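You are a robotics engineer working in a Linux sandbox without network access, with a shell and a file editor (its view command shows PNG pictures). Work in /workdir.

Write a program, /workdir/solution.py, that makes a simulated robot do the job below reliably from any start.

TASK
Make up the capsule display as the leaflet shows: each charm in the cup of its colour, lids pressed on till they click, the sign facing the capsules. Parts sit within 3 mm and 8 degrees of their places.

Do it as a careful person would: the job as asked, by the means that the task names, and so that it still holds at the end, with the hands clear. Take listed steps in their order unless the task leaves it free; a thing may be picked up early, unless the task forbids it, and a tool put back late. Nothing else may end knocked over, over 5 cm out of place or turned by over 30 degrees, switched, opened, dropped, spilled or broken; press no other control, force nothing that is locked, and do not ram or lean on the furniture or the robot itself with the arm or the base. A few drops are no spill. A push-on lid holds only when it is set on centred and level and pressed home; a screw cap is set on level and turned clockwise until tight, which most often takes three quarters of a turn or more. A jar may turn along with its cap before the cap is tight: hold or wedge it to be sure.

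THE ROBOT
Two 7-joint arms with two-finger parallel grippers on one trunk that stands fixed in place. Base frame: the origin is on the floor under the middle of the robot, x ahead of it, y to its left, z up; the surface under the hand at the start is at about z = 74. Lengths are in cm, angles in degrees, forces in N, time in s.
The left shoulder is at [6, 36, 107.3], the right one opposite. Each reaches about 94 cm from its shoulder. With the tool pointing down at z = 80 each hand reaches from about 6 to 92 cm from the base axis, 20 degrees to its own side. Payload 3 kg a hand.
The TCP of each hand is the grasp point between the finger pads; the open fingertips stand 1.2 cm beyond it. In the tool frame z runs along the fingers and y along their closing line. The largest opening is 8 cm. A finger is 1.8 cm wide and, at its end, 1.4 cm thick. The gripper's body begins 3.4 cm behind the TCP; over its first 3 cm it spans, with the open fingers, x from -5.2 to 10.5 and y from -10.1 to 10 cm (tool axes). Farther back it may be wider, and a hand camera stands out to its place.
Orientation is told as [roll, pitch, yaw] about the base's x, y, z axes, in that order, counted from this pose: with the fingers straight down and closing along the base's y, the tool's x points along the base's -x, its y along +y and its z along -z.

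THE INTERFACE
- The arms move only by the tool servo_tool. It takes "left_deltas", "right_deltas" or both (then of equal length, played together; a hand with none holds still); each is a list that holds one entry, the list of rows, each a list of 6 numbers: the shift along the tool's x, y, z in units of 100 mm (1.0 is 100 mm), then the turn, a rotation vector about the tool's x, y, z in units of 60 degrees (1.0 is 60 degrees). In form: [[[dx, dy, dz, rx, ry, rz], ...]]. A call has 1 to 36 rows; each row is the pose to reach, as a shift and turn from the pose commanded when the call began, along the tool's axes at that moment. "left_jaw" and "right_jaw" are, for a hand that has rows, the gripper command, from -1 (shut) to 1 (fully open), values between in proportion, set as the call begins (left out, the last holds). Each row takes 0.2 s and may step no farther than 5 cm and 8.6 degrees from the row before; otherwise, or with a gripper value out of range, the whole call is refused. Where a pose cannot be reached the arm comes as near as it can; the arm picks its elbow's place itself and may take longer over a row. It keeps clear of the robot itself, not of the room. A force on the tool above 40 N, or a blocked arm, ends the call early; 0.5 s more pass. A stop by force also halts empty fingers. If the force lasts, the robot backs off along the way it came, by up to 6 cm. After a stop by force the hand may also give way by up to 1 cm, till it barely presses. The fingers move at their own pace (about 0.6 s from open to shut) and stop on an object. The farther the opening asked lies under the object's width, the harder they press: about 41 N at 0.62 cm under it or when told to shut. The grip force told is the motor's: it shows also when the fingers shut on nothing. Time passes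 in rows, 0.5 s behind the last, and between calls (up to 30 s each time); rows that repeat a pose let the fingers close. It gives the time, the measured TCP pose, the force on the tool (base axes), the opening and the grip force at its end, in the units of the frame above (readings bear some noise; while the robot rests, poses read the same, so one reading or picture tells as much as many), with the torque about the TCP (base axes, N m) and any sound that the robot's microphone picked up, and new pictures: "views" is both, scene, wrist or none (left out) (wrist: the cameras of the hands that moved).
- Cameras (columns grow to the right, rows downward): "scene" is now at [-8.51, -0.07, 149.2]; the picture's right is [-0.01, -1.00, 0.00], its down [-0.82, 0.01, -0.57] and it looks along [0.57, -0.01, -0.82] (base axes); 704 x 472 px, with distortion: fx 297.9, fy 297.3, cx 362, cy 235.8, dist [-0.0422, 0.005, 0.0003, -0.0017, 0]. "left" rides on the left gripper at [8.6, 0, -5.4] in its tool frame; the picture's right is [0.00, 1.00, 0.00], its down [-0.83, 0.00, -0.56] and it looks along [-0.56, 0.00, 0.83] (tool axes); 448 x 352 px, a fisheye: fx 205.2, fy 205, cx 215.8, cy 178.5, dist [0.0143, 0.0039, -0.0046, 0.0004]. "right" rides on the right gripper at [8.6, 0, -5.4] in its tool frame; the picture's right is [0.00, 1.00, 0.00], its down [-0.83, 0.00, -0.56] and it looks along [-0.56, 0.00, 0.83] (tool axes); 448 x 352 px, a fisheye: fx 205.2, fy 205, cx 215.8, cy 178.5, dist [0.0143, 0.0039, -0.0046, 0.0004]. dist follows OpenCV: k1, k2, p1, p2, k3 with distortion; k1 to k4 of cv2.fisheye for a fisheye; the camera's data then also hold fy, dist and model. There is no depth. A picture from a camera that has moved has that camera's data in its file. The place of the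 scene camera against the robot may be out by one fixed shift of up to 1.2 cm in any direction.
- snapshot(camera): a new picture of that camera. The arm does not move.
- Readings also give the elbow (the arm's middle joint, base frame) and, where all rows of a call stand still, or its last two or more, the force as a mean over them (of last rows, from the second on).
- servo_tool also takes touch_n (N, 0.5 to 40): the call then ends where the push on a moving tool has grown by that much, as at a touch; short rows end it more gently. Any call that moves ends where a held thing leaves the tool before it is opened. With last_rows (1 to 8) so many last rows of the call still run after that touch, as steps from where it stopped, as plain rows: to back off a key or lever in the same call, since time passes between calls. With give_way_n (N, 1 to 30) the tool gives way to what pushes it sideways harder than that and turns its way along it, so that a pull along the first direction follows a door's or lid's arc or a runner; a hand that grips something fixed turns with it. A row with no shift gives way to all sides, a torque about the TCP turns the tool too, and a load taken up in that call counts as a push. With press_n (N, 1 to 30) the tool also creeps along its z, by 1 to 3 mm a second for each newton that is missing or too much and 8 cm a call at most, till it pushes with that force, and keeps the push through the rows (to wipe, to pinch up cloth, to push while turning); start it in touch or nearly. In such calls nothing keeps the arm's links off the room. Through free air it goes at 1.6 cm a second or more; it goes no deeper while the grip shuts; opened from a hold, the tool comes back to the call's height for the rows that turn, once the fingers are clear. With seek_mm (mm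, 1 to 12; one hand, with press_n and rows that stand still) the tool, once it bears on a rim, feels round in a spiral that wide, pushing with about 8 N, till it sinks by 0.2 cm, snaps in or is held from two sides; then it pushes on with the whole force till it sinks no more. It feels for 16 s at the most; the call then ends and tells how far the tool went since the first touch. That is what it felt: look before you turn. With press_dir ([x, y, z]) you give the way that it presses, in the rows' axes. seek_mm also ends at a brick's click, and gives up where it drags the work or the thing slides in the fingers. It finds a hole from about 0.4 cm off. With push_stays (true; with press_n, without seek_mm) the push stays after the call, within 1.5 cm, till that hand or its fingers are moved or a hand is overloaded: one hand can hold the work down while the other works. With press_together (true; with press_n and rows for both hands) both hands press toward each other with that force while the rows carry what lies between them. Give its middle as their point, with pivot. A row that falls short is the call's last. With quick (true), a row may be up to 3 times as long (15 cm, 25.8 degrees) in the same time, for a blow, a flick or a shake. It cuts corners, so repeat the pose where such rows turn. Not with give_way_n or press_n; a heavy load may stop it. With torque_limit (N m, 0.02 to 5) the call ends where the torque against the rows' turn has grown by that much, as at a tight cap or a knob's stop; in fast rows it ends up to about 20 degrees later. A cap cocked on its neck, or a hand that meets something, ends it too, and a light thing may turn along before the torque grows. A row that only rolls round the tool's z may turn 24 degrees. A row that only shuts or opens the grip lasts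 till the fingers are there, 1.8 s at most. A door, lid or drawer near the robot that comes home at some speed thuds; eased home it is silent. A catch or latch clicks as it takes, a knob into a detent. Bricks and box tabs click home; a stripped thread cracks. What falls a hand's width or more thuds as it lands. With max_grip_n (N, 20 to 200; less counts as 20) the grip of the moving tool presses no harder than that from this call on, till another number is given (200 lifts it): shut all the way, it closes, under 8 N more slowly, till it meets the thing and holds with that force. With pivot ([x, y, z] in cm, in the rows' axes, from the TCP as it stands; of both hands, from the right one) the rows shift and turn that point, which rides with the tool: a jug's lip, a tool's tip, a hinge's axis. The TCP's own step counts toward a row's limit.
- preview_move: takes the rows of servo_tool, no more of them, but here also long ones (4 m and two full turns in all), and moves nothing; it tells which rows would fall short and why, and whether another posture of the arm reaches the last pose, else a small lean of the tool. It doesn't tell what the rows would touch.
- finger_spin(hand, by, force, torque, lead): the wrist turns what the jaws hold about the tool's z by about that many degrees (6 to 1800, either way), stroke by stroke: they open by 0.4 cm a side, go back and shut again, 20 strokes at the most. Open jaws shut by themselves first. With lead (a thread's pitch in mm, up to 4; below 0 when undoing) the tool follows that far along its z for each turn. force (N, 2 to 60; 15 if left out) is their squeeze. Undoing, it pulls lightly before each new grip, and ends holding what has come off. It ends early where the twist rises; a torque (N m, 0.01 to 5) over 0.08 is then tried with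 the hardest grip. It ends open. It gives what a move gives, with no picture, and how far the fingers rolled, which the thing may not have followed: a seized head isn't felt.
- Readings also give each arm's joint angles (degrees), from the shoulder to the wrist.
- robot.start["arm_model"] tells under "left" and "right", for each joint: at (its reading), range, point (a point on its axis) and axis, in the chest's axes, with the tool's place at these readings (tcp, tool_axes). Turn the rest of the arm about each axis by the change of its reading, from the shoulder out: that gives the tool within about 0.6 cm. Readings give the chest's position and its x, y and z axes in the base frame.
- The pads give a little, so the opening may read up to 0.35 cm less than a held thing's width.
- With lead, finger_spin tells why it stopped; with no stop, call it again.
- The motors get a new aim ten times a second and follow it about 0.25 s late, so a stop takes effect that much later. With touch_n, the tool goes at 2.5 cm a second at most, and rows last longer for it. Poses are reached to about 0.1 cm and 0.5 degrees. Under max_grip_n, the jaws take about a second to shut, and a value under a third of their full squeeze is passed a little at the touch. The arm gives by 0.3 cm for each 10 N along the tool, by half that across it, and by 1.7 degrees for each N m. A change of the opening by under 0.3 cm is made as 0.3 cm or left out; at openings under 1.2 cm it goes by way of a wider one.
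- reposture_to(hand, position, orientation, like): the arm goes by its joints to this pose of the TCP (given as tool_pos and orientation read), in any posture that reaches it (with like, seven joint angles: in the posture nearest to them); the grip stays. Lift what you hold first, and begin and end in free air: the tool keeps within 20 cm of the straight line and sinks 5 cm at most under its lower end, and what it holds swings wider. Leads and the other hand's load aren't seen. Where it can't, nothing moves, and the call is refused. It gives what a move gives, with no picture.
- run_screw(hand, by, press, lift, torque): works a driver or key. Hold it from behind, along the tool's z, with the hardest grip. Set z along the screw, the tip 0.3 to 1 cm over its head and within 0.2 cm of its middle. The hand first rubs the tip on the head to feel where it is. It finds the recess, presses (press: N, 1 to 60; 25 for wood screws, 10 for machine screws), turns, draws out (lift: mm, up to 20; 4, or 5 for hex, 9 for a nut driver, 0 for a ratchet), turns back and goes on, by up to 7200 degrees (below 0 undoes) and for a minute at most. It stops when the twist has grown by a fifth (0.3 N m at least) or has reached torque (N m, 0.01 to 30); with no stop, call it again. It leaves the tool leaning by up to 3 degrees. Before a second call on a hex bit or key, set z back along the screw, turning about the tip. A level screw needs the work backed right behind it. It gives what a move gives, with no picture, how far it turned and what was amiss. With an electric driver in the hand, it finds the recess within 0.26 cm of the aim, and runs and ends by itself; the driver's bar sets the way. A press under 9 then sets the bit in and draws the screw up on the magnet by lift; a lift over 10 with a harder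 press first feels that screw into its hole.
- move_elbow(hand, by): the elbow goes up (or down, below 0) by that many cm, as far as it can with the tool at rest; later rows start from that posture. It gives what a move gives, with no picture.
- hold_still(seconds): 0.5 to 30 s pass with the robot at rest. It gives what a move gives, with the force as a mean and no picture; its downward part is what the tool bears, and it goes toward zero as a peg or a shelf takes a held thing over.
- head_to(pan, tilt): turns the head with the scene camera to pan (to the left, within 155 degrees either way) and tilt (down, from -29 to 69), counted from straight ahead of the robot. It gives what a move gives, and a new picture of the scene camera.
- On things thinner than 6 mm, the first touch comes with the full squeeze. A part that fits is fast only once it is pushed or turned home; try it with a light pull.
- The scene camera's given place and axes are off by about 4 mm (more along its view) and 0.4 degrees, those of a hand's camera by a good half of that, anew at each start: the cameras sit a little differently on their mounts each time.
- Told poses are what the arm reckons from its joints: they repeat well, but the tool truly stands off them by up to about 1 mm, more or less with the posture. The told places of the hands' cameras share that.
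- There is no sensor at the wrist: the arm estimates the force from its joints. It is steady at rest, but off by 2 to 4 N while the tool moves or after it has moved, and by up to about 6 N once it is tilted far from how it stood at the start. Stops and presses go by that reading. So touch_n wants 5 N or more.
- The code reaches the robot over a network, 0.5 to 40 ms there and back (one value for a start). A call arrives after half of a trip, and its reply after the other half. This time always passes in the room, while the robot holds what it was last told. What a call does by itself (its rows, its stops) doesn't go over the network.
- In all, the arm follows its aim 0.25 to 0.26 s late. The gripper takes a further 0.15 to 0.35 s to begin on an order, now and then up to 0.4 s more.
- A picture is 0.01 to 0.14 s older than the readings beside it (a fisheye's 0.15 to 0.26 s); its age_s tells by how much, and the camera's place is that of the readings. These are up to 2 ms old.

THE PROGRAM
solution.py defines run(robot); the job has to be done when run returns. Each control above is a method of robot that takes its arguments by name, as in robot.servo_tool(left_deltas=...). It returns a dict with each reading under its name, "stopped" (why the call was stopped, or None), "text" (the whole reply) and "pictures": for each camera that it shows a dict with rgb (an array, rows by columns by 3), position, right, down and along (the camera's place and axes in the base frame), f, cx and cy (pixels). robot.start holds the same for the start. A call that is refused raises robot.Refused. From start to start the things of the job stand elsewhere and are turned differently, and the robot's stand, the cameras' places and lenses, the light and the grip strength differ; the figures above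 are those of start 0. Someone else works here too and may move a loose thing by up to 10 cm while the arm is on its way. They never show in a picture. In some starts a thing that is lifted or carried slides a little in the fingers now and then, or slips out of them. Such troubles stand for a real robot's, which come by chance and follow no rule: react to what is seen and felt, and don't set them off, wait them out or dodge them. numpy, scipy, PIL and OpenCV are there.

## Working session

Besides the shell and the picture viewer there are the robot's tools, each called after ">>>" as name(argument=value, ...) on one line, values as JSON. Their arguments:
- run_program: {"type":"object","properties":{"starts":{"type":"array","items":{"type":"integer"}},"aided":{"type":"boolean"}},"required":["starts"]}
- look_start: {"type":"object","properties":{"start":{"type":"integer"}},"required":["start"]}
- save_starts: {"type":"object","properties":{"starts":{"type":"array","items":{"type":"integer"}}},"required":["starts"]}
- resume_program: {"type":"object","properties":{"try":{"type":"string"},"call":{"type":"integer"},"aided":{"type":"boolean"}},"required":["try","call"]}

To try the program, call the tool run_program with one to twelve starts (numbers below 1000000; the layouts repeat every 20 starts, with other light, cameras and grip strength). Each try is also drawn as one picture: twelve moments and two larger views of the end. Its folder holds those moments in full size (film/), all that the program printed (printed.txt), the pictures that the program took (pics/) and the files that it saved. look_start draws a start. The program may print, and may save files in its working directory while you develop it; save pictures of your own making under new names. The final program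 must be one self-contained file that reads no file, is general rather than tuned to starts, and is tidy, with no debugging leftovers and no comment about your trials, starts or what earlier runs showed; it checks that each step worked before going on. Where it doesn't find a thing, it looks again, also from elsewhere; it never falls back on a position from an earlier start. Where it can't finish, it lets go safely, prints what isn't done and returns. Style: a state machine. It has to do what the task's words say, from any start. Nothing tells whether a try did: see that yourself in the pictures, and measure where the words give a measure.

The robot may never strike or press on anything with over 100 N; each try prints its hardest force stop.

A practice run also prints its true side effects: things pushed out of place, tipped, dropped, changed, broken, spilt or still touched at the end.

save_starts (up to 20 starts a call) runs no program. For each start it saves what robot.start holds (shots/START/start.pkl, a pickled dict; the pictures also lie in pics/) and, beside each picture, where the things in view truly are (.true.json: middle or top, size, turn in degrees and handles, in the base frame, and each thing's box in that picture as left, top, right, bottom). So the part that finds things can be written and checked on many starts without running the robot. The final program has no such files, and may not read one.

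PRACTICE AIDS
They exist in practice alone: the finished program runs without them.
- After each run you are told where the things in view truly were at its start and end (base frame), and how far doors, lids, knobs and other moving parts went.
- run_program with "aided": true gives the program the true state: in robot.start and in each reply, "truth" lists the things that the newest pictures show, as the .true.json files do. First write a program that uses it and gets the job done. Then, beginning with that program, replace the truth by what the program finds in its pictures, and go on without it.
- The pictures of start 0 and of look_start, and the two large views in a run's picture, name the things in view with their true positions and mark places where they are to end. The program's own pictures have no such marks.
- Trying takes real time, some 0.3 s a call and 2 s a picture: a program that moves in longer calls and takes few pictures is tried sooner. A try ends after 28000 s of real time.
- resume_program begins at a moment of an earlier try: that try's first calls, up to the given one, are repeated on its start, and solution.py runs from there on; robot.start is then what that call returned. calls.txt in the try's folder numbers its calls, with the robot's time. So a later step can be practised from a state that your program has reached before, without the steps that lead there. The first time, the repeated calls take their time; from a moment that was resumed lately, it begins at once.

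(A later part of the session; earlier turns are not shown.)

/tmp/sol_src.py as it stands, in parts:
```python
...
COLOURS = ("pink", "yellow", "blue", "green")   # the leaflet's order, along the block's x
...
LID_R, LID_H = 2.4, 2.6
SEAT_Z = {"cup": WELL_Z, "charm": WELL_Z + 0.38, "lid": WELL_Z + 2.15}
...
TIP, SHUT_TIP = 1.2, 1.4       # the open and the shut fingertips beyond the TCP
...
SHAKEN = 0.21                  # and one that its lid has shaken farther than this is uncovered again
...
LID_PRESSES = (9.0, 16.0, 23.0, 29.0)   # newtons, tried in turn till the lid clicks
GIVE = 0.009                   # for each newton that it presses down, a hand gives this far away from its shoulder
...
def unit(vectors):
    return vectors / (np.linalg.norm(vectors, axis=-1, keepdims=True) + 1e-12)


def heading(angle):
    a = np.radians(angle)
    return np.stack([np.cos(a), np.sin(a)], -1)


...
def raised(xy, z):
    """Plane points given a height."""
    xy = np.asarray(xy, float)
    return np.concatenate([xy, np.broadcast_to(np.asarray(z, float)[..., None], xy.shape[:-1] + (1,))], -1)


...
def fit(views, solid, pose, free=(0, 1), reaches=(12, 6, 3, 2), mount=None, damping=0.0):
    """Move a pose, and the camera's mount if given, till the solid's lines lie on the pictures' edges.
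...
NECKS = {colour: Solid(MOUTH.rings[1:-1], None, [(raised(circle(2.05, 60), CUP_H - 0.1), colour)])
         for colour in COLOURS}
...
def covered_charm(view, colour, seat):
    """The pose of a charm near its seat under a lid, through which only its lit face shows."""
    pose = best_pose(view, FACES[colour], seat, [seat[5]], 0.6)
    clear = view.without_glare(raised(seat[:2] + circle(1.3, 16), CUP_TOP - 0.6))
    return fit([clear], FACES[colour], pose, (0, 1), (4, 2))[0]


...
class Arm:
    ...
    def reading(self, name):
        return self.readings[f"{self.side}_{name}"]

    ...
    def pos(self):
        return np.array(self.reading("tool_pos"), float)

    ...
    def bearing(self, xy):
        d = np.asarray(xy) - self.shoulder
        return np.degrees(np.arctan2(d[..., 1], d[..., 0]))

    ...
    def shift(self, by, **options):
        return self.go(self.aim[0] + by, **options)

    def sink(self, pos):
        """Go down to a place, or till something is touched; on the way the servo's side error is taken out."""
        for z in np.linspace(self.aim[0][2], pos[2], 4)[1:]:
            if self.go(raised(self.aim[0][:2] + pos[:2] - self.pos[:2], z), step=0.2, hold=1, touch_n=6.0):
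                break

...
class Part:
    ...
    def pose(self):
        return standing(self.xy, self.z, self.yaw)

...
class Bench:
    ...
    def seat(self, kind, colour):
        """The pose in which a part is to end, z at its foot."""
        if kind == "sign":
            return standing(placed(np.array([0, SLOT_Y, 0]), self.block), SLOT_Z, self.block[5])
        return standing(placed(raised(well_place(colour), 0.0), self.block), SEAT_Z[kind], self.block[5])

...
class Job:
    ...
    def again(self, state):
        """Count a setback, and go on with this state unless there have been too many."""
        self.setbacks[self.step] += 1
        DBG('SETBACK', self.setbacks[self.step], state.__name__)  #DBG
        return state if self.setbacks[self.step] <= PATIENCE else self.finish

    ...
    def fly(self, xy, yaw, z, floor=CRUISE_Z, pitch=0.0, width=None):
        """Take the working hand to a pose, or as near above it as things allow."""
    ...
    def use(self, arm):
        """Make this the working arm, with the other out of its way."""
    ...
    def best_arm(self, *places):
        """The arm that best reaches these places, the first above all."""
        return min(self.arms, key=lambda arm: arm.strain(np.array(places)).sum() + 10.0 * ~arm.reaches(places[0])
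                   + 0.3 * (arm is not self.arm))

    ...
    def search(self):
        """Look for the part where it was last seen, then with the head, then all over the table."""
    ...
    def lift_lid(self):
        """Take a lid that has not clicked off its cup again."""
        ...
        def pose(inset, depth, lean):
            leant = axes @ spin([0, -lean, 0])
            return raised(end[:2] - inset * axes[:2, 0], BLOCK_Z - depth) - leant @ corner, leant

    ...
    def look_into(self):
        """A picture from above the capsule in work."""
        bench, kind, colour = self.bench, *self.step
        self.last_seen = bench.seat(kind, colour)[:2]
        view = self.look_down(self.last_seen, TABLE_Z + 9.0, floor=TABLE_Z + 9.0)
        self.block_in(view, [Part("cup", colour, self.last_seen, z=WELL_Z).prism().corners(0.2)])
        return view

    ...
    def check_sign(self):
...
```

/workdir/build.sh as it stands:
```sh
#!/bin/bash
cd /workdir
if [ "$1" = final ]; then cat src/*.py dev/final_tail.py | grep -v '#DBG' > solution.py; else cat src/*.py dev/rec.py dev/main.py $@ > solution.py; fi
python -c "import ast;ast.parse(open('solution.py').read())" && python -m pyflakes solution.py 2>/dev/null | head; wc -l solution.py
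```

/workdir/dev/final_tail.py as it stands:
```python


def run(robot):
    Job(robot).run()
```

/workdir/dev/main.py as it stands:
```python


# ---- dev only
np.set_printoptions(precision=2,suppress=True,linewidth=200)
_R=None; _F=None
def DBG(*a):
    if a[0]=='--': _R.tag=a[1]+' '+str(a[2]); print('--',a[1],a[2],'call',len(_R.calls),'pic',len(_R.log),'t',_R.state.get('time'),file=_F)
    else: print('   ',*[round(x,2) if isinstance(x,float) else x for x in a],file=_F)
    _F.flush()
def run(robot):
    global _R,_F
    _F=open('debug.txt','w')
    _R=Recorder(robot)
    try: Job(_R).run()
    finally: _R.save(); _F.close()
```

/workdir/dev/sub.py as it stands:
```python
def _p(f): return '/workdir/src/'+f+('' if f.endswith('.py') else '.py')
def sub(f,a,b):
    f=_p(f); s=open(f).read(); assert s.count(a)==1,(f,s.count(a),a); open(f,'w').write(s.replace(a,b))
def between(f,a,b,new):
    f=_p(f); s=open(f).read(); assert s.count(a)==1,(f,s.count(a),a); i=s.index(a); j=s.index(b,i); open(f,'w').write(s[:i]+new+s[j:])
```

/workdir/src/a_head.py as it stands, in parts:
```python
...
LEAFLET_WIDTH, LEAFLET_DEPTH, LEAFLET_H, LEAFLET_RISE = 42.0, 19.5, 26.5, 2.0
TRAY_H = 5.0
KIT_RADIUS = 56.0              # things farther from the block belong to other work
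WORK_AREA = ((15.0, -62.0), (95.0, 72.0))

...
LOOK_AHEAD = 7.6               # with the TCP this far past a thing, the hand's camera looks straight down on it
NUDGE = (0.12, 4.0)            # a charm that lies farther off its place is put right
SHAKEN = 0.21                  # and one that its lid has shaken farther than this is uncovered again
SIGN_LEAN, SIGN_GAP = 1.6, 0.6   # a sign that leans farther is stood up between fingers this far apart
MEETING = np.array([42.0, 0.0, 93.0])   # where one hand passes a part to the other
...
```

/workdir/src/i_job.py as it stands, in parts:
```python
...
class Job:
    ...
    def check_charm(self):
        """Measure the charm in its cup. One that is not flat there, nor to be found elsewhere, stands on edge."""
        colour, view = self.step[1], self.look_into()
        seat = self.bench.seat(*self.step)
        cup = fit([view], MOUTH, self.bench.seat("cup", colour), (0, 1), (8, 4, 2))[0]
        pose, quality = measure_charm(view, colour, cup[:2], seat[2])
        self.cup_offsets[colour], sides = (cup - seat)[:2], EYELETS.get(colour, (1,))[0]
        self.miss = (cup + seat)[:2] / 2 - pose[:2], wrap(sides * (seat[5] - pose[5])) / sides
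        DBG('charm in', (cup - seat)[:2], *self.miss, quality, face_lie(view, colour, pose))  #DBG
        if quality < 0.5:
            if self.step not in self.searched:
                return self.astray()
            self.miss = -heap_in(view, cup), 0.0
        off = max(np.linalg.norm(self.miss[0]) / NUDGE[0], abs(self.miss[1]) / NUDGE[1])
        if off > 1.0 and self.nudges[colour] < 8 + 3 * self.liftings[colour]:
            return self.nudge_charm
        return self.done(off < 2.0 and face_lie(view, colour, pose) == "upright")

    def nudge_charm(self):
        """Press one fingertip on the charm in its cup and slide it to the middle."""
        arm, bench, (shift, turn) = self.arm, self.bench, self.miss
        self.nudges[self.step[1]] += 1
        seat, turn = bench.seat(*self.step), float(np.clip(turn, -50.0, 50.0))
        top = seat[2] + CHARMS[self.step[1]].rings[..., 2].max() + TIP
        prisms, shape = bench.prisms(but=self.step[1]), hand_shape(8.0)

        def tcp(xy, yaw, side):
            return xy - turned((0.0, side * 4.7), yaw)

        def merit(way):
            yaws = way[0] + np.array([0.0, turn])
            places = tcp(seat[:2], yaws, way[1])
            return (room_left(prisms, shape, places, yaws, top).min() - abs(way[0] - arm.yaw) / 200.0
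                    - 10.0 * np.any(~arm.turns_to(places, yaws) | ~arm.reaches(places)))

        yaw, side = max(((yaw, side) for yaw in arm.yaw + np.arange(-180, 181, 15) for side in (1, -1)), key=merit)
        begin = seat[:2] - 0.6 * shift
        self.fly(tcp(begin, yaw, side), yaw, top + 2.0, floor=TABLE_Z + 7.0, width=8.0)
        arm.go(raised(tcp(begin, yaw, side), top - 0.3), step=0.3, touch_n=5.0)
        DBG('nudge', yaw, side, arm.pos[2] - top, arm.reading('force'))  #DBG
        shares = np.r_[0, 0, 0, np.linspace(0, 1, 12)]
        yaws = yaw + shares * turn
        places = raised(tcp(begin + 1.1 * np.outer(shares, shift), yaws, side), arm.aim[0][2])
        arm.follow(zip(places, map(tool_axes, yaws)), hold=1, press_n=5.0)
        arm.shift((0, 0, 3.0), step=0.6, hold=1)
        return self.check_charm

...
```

```bash
cd /workdir; cat > dev/ed.py <<'EOF'
from sub import *
between('i_job','''    def press_lid(self):''','''    def lift_lid(self):''','''    def touch_lid(self):
        """Set the shut fingers on the lid; tell whether it lies as low as a level one."""
        arm, xy = self.arm, self.bench.seat(*self.step)[:2] + self.cup_offsets[self.step[1]]
        top = SEAT_Z["lid"] + LID_H + SHUT_TIP
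        self.fly(xy, arm.yaw, top + 1.4, top + 1.4, width=0.0)
        arm.sink(raised(xy, top - 0.6))
        DBG('lid touched', arm.pos - raised(xy, top), arm.reading('force'), arm.width)  #DBG
        return abs(arm.pos[2] - top) < 0.4

    def press_lid(self):
        """Press the lid home, harder each time till it clicks."""
        arm = self.arm
        if self.touch_lid():
            inward = raised(-heading(arm.bearing(arm.pos[:2])), 0.0)
            for force, more in zip(LID_PRESSES, np.diff(LID_PRESSES, prepend=4.0)):
                if "snap" not in arm.heard:
                    arm.shift(GIVE * more * inward, step=0.04, hold=4, press_n=force)
                    DBG('press', force, arm.pos, arm.reading('force'), arm.heard)  #DBG
        arm.shift((0, 0, 2.0), step=0.5, hold=1)
        return self.check_lid if "snap" in arm.heard else self.again(self.lift_lid)

    def nudge_capsule(self):
        """Slide a closed capsule within the play of its well, so that its charm comes nearer to its place."""
        self.nudges[self.step] += 1
        if self.touch_lid():
            self.arm.shift(raised(self.miss[0] + 0.08 * unit(self.miss[0]), 0.0), step=0.03, hold=2, press_n=5.0)
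        self.arm.shift((0, 0, 2.0), step=0.5, hold=1)
        return self.check_lid

''')
between('i_job','''        self.cup_offsets[colour] = (cup - seat)[:2]
        seat[:2] +=''','''    def check_sign(self):''','''        self.cup_offsets[colour] = (cup - seat)[:2]
        charm = covered_charm(view, colour, seat)[:2]
        off_cup, off_place = np.linalg.norm([charm - cup[:2], charm - seat[:2]], axis=1)
        DBG('lid on', clicked, quality, self.cup_offsets[colour], charm - (cup + seat)[:2] / 2, off_cup, off_place)  #DBG
        if not clicked:
            worth_it = self.liftings[colour] < 3 and ("charm", colour) not in self.flawed
            return self.lift_lid if off_cup > SHAKEN and worth_it else self.press_lid
        if off_place > SHAKEN and self.nudges[self.step] < 3:
            self.miss = (seat - cup / 2)[:2] - charm / 2 + 0.0, 0.0
            return self.nudge_capsule
        self.flawed |= {("charm", colour)} if off_place > 0.3 else set()
        return self.done()

''')
EOF
cd dev && python ed.py; cd ..; cat > dev/e_drag.py <<'EOF'


# ---- experiment: drag closed capsules about in their wells
STEPS=[('cup','yellow'),('charm','yellow'),('lid','yellow')]
_RNG=np.random.default_rng()
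class Job(Job):
    n=0
    def done(self,well=True):
        if self.step[0]!='lid' or self.n>=8: return super().done(well)
        self.n+=1; c=self.cup_offsets['yellow']
        self.miss=_RNG.uniform(0.1,0.25)*unit(unit(-c)+0.5*_RNG.normal(size=2)),0.0
        DBG('DRAG',self.miss[0]); self.nudges[self.step]=5
        return self.nudge_capsule
EOF
./build.sh dev/e_drag.py
```

```text
2066 solution.py
```

>>> run_program(starts=[4,13,18], aided=true)

```text
start 4: the program ran to its end; ended at 350 s after 168 calls; force stops 0; side effects: none; picture: runs/032_start4/film.png
truly, at the start (base frame, cm): capsule display block middle [49.5, 1.0, 75.2], turned -90.0 degrees; capsule cup middle [36.1, 25.4, 75.3], turned -170.0 degrees; heart charm middle [46.9, 18.5, 74.6], turned 83.0 degrees; capsule cup middle [32.1, 15.8, 75.3], turned -152.0 degrees; star charm middle [58.4, -12.7, 74.6], turned -135.0 degrees; capsule cup middle [35.1, 34.7, 75.3], turned -86.0 degrees; dice charm middle [51.9, -16.5, 74.8], turned -151.0 degrees; capsule cup middle [46.2, 28.8, 75.3], turned -138.0 degrees; bear charm middle [52.5, 21.2, 74.6], turned 14.0 degrees; capsule sign middle [54.6, -24.4, 78.8], turned -85.0 degrees; capsule lid middle [33.5, -6.0, 75.3], turned -14.0 degrees; capsule lid middle [34.8, -18.5, 75.3], turned -158.0 degrees; capsule lid middle [35.2, -28.6, 75.3], turned -113.0 degrees; capsule lid middle [55.4, -34.9, 75.3], turned -174.0 degrees; sign rest middle [54.6, -24.4, 75.1], turned -85.0 degrees; leaflet middle [76.4, -9.1, 87.3], turned -78.0 degrees
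truly, at the end (base frame, cm): capsule display block middle [49.5, 1.0, 75.2], turned -90.0 degrees; capsule cup middle [36.1, 25.4, 75.3], turned -170.0 degrees; heart charm middle [46.9, 18.5, 74.6], turned 83.0 degrees; capsule cup middle [47.7, 4.5, 76.7], turned -151.0 degrees; star charm middle [47.8, 4.5, 76.4], turned -91.0 degrees; capsule cup middle [35.1, 34.7, 75.3], turned -86.0 degrees; dice charm middle [51.9, -16.5, 74.8], turned -151.0 degrees; capsule cup middle [46.2, 28.8, 75.3], turned -138.0 degrees; bear charm middle [52.5, 21.2, 74.6], turned 14.0 degrees; capsule sign middle [54.6, -24.4, 78.8], turned -85.0 degrees; capsule lid middle [47.7, 4.4, 79.0], turned -16.0 degrees; capsule lid middle [34.8, -18.5, 75.3], turned -158.0 degrees; capsule lid middle [35.2, -28.6, 75.3], turned -113.0 degrees; capsule lid middle [55.4, -34.9, 75.3], turned -174.0 degrees; letter bead middle [39.9, 55.4, 75.6], turned -95.0 degrees; flower bead middle [39.9, 50.8, 75.4], turned -90.0 degrees
The display is made up.

start 13: the program ran to its end; ended at 424 s after 215 calls; force stops 0; side effects: none; picture: runs/032_start13/film.png
truly, at the start (base frame, cm): capsule display block middle [53.4, -3.0, 75.2], turned 91.0 degrees; capsule cup middle [32.8, 21.6, 75.3], turned 84.0 degrees; heart charm middle [57.3, 22.7, 74.6], turned -159.0 degrees; capsule cup middle [27.6, 10.5, 75.3], turned 7.0 degrees; star charm middle [37.8, -14.9, 74.6], turned 34.0 degrees; capsule cup middle [44.4, 31.4, 75.3], turned -53.0 degrees; dice charm middle [37.8, -19.1, 74.8], turned 170.0 degrees; capsule cup middle [45.2, 19.6, 75.3], turned 96.0 degrees; bear charm middle [63.8, 28.8, 74.6], turned -140.0 degrees; capsule sign middle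 [48.2, -26.6, 78.8], turned -90.0 degrees; capsule lid middle [29.7, -30.4, 75.3], turned -124.0 degrees; capsule lid middle [40.1, -28.0, 75.3], turned 99.0 degrees; capsule lid middle [28.8, -19.9, 75.3], turned -104.0 degrees; capsule lid middle [39.8, -4.6, 75.3], turned 130.0 degrees; bead loop middle [89.9, 24.5, 104.1], turned -86.0 degrees; bead loop middle [89.9, 33.5, 104.1], turned -91.0 degrees
truly, at the end (base frame, cm): capsule display block middle [53.4, -3.0, 75.2], turned 91.0 degrees; capsule cup middle [32.8, 21.6, 75.3], turned 84.0 degrees; heart charm middle [57.3, 22.7, 74.6], turned -159.0 degrees; capsule cup middle [55.2, -6.4, 76.7], turned 13.0 degrees; star charm middle [55.2, -6.4, 76.4], turned 95.0 degrees; capsule cup middle [44.4, 31.4, 75.3], turned -53.0 degrees; dice charm middle [37.8, -19.1, 74.8], turned 170.0 degrees; capsule cup middle [45.2, 19.6, 75.3], turned 96.0 degrees; bear charm middle [63.8, 28.8, 74.6], turned -140.0 degrees; capsule sign middle [48.2, -26.6, 78.8], turned -90.0 degrees; capsule lid middle [29.7, -30.4, 75.3], turned -124.0 degrees; capsule lid middle [40.1, -28.0, 75.3], turned 99.0 degrees; capsule lid middle [28.8, -19.9, 75.3], turned -104.0 degrees; capsule lid middle [55.2, -6.4, 78.9], turned 134.0 degrees; letter bead middle [39.9, 55.4, 75.6], turned -95.0 degrees; flower bead middle [39.9, 50.8, 75.4], turned -90.0 degrees
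Not done: charm of the yellow capsule

start 18: the program ran to its end; ended at 385 s after 190 calls; force stops 0; side effects: none; picture: runs/032_start18/film.png
truly, at the start (base frame, cm): capsule display block middle [64.3, -12.7, 75.2], turned -22.0 degrees; capsule cup middle [56.9, 16.1, 75.3], turned -3.0 degrees; heart charm middle [75.4, -26.8, 74.6], turned -159.0 degrees; capsule cup middle [50.4, 32.8, 75.3], turned 73.0 degrees; star charm middle [51.2, 16.1, 74.6], turned -116.0 degrees; capsule cup middle [49.4, 8.3, 75.3], turned 128.0 degrees; dice charm middle [50.5, 1.9, 74.8], turned -111.0 degrees; capsule cup middle [63.7, 5.1, 75.3], turned -131.0 degrees; bear charm middle [69.8, 12.1, 74.6], turned -95.0 degrees; capsule sign middle [74.8, -34.6, 78.8], turned -54.0 degrees; capsule lid middle [49.4, -39.3, 75.3], turned -81.0 degrees; capsule lid middle [64.0, -30.2, 75.3], turned 121.0 degrees; capsule lid middle [55.8, -30.2, 75.3], turned -139.0 degrees; capsule lid middle [47.7, -31.4, 75.3], turned -163.0 degrees; screw-on key ring middle [59.9, 31.5, 77.0], turned -90.0 degrees; star bead middle [60.0, 36.2, 75.4], turned -90.0 degrees
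truly, at the end (base frame, cm): capsule display block middle [64.3, -12.7, 75.2], turned -22.0 degrees; capsule cup middle [56.9, 16.1, 75.3], turned -3.0 degrees; heart charm middle [75.4, -26.8, 74.6], turned -159.0 degrees; capsule cup middle [60.6, -13.1, 76.7], turned 74.0 degrees; capsule cup middle [49.4, 8.3, 75.3], turned 128.0 degrees; dice charm middle [50.5, 1.9, 74.8], turned -111.0 degrees; capsule cup middle [63.7, 5.1, 75.3], turned -131.0 degrees; bear charm middle [69.8, 12.1, 74.6], turned -95.0 degrees; capsule sign middle [74.8, -34.6, 78.8], turned -54.0 degrees; capsule lid middle [49.4, -39.3, 75.3], turned -81.0 degrees; capsule lid middle [60.6, -13.1, 79.0], turned 120.0 degrees; capsule lid middle [55.8, -30.2, 75.3], turned -139.0 degrees; capsule lid middle [47.7, -31.4, 75.3], turned -163.0 degrees; letter bead middle [59.9, 45.4, 75.6], turned -95.0 degrees; flower bead middle [59.9, 40.8, 75.4], turned -90.0 degrees; star bead middle [60.0, 36.2, 75.4], turned -90.0 degrees
Setback in carry (cup of the yellow capsule): stopped in row 9 (left hand): the held thing left the tool
The display is made up.
```

```bash
cd /workdir/dev; cat > t_drag.py <<'EOF'
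import re,glob,sys,numpy as np
np.set_printoptions(precision=2,suppress=True,linewidth=200,sign='+',floatmode='fixed')
A=lambda s:np.array(s.split(),float)
for f in sorted(glob.glob(f'/workdir/runs/{sys.argv[1]}/debug.txt')):
    print(f); d=None; last=None
    for l in open(f):
        m=re.search(r"DRAG \[(.*?)\]",l)
        if m: d=A(m[1])
        m=re.search(r"lid on (\w+) \S+ \[(.*?)\] \[(.*?)\]",l)
        if m:
            c=A(m[2]); r=A(m[3])-c/2
            print('  ',m[1][0],'c',c,'r',r,*(['asked',d,'got',c-last[0],'dr',r-last[1]] if d is not None else [])); last=c,r; d=None
EOF
python t_drag.py '032*'
```

```text
/workdir/runs/032_start13/debug.txt
   F c [-0.07 +0.10] r [+0.27 -0.05]
   F c [-0.02 +0.07] r [+0.18 +0.05]
   T c [+0.06 +0.09] r [+0.20 +0.06]
   T c [-0.03 +0.02] r [+0.20 +0.06]
   T c [+0.10 -0.05] r [+0.20 +0.07] asked [+0.13 -0.11] got [+0.13 -0.07] dr [+0.01 +0.00]
   T c [+0.01 +0.01] r [+0.20 +0.07] asked [-0.18 +0.10] got [-0.09 +0.06] dr [-0.01 +0.00]
   T c [-0.10 -0.08] r [+0.21 +0.06] asked [-0.16 -0.15] got [-0.11 -0.09] dr [+0.02 -0.01]
   T c [+0.13 -0.05] r [+0.21 +0.07] asked [+0.22 -0.07] got [+0.23 +0.03] dr [-0.01 +0.01]
   T c [+0.07 +0.00] r [+0.18 +0.06] asked [-0.11 +0.02] got [-0.06 +0.05] dr [-0.02 -0.01]
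   T c [-0.09 +0.06] r [+0.20 +0.07] asked [-0.13 +0.08] got [-0.16 +0.06] dr [+0.01 +0.01]
   T c [+0.11 +0.11] r [+0.21 +0.08] asked [+0.12 +0.00] got [+0.20 +0.05] dr [+0.01 +0.01]
   T c [-0.01 +0.02] r [+0.20 +0.07] asked [-0.11 -0.13] got [-0.12 -0.09] dr [-0.01 -0.01]
/workdir/runs/032_start18/debug.txt
   F c [+0.10 +0.06] r [-0.05 -0.01]
   T c [+0.10 +0.06] r [-0.05 +0.00]
   T c [-0.07 -0.04] r [-0.05 -0.01] asked [-0.14 -0.13] got [-0.17 -0.10] dr [-0.00 -0.01]
   T c [+0.11 +0.07] r [-0.06 -0.01] asked [+0.11 +0.15] got [+0.18 +0.11] dr [-0.00 +0.00]
   T c [-0.01 -0.02] r [-0.06 -0.01] asked [-0.12 -0.08] got [-0.12 -0.09] dr [+0.00 -0.00]
   T c [+0.10 +0.07] r [-0.05 -0.01] asked [+0.09 +0.14] got [+0.11 +0.09] dr [+0.00 +0.00]
   T c [-0.08 -0.03] r [-0.06 -0.01] asked [-0.19 -0.10] got [-0.18 -0.10] dr [-0.01 +0.00]
   T c [+0.11 +0.07] r [-0.04 -0.01] asked [+0.19 +0.11] got [+0.19 +0.10] dr [+0.02 -0.00]
   T c [-0.05 -0.05] r [-0.07 +0.01] asked [-0.16 -0.17] got [-0.16 -0.12] dr [-0.02 +0.01]
   T c [+0.09 +0.03] r [-0.06 +0.01] asked [+0.10 +0.09] got [+0.14 +0.08] dr [+0.01 +0.00]
/workdir/runs/032_start4/debug.txt
   F c [-0.09 -0.03] r [+0.03 +0.04]
   T c [-0.08 -0.02] r [+0.04 +0.02]
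   T c [+0.02 -0.07] r [+0.02 +0.04] asked [+0.11 -0.04] got [+0.10 -0.05] dr [-0.02 +0.02]
   T c [-0.02 -0.08] r [+0.01 +0.03] asked [-0.11 -0.12] got [-0.04 -0.01] dr [-0.01 -0.01]
   T c [+0.01 -0.01] r [+0.01 +0.03] asked [+0.16 +0.15] got [+0.03 +0.07] dr [+0.00 +0.00]
   T c [-0.13 +0.06] r [+0.03 +0.04] asked [-0.11 +0.17] got [-0.14 +0.07] dr [+0.01 +0.01]
   T c [+0.04 -0.09] r [+0.02 +0.04] asked [+0.18 -0.15] got [+0.17 -0.15] dr [-0.01 +0.00]
   T c [+0.04 +0.06] r [+0.01 +0.04] asked [-0.00 +0.21] got [+0.00 +0.15] dr [-0.01 -0.00]
   T c [+0.02 -0.08] r [+0.03 +0.04] asked [+0.09 -0.21] got [-0.02 -0.14] dr [+0.02 -0.00]
   T c [-0.03 +0.05] r [+0.01 +0.03] asked [-0.09 +0.17] got [-0.05 +0.13] dr [-0.01 -0.01]
```

```bash
cd /workdir/dev; cat > t_nud.py <<'EOF'
import re,glob,sys,numpy as np
np.set_printoptions(precision=2,suppress=True,linewidth=200)
A=lambda s:np.array(s.split(),float); D=[]; mid=len(sys.argv)>1 and sys.argv[1]=='mid'
for f in sorted(sum([glob.glob(f'/workdir/runs/{p}/debug.txt') for p in sys.argv[2:]],[])):
    last=None; nudged=False
    for l in open(f):
        m=re.match(r"-- (\w+) \('\w+', '(\w+)'",l)
        if m: nudged=(m[1]=='nudge_charm') or (nudged and m[1]=='check_charm'); col=m[2]
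        m=re.search(r"charm in \[(.*?)\] \[(.*?)\] (\S+)",l)
        if m:
            c,miss,y=A(m[1]),A(m[2]),float(m[3]); p=(c/2 if mid else c)-miss
            if nudged and last is not None:
                c0,m0,p0,y0=last; u=m0/np.linalg.norm(m0); v=np.array([-u[1],u[0]])
                D.append([np.linalg.norm(m0),c0@u,(c-c0)@u,(p-p0)@u,(p-p0)@v,(c-c0)@v,y0,y,np.linalg.norm(miss),np.linalg.norm(p-c)])
            last=c,miss,p,y
D=np.array(D); print(len(D))
def reg(y,*x):
    X=np.c_[np.ones(len(y)),np.array(x).T]; b=np.linalg.lstsq(X,y,rcond=None)[0]; return b,np.std(y-X@b)
print('cup travel ~ 1,|m|,c.u',*reg(D[:,2],D[:,0],D[:,1])); print('charm travel',*reg(D[:,3],D[:,0],D[:,1])); print('rel travel',*reg(D[:,3]-D[:,2],D[:,0],D[:,1]))
print('side',D[:,4].std(),(D[:,4]-D[:,5]).std(),'yaw after',*reg(D[:,7],D[:,6])); print('miss before',np.percentile(D[:,0],[10,50,90]),'after',np.percentile(D[:,8],[50,75,90,100]),'r after',np.percentile(D[:,9],[50,75,90,100]))
EOF
python t_nud.py mid '025*' '030*' '032*'
```

```text
80
cup travel ~ 1,|m|,c.u [ 0.04  0.09 -0.13] 0.03605226929395617
charm travel [-0.02  1.09 -0.04] 0.05760610765780343
rel travel [-0.05  1.    0.09] 0.05690454671637272
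side 0.05244671442567342 0.055654447251519405 yaw after [-0.01 -0.13] 1.1357413455636232
miss before [0.13 0.22 0.5 ] after [0.06 0.09 0.13 0.17] r after [0.08 0.13 0.16 0.21]
```

```bash
cd /workdir; cat > dev/ed.py <<'EOF'
from sub import *
sub('i_job','''        if off_place > SHAKEN and self.nudges[self.step] < 3:
            self.miss = (seat - cup / 2)[:2] - charm / 2 + 0.0, 0.0
            return self.nudge_capsule
        self.flawed |= {("charm", colour)} if off_place > 0.3 else set()
''','''        if off_place > OFF_PLACE and self.nudges[self.step] < 3:
            self.miss = seat[:2] - (cup[:2] + charm) / 2, 0.0
            return self.nudge_capsule
        self.flawed |= {("charm", colour)} if max(off_cup, off_place) > TOLERANCE else set()
''')
sub('i_job','''self.miss = (cup + seat)[:2] / 2 - pose[:2], wrap''','''self.miss = (cup - pose)[:2], wrap''')
sub('i_job','''return self.done(off < 2.0 and''','''return self.done(off < 2.5 and''')
sub('i_job','''        begin = seat[:2] - 0.6 * shift
''','''        begin, stroke = seat[:2] + self.cup_offsets[self.step[1]] - 0.6 * shift, 1.1 * shift + 0.04 * unit(shift)
''')
sub('i_job','''begin + 1.1 * np.outer(shares, shift)''','''begin + np.outer(shares, stroke)''')
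sub('a_head','''NUDGE = (0.12, 4.0)            # a charm that lies farther off its place is put right
SHAKEN = 0.21                  # and one that its lid has shaken farther than this is uncovered again
''','''NUDGE = (0.1, 3.0)             # a charm that lies farther off the middle of its cup, or more askew, is put right
SHAKEN = 0.19                  # one that its lid has shaken farther than this is uncovered again
OFF_PLACE = 0.16               # a closed capsule is shifted in its well if its charm is farther off its place
''')
sub('a_head','''TRAY_H = 5.0
''','''TRAY_H = 5.0
TOLERANCE = 0.3                # how far a part may sit from its place
''')
EOF
cd dev && python ed.py; cd ..; cat > dev/e_end.py <<'EOF'


# ---- experiment: measure all capsules again at the end
class Job(Job):
    def finish(self):
        if all(s in self.bench.placed for s in STEPS):
            for c in COLOURS:
                self.step=('lid',c); DBG('--','audit',self.step)
                self.use(self.best_arm(self.bench.seat('lid',c)[:2])); view=self.look_into(); seat=self.bench.seat('charm',c)
                cup,q=fit([view],NECKS[c],self.bench.seat('cup',c),(0,1),(5,3,2)); charm=covered_charm(view,c,seat)[:2]
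                DBG('audit',c,cup[:2]-seat[:2],charm-cup[:2],self.cup_offsets[c],view.pos[2])
        super().finish()
EOF
./build.sh dev/e_end.py
```

```text
2067 solution.py
```

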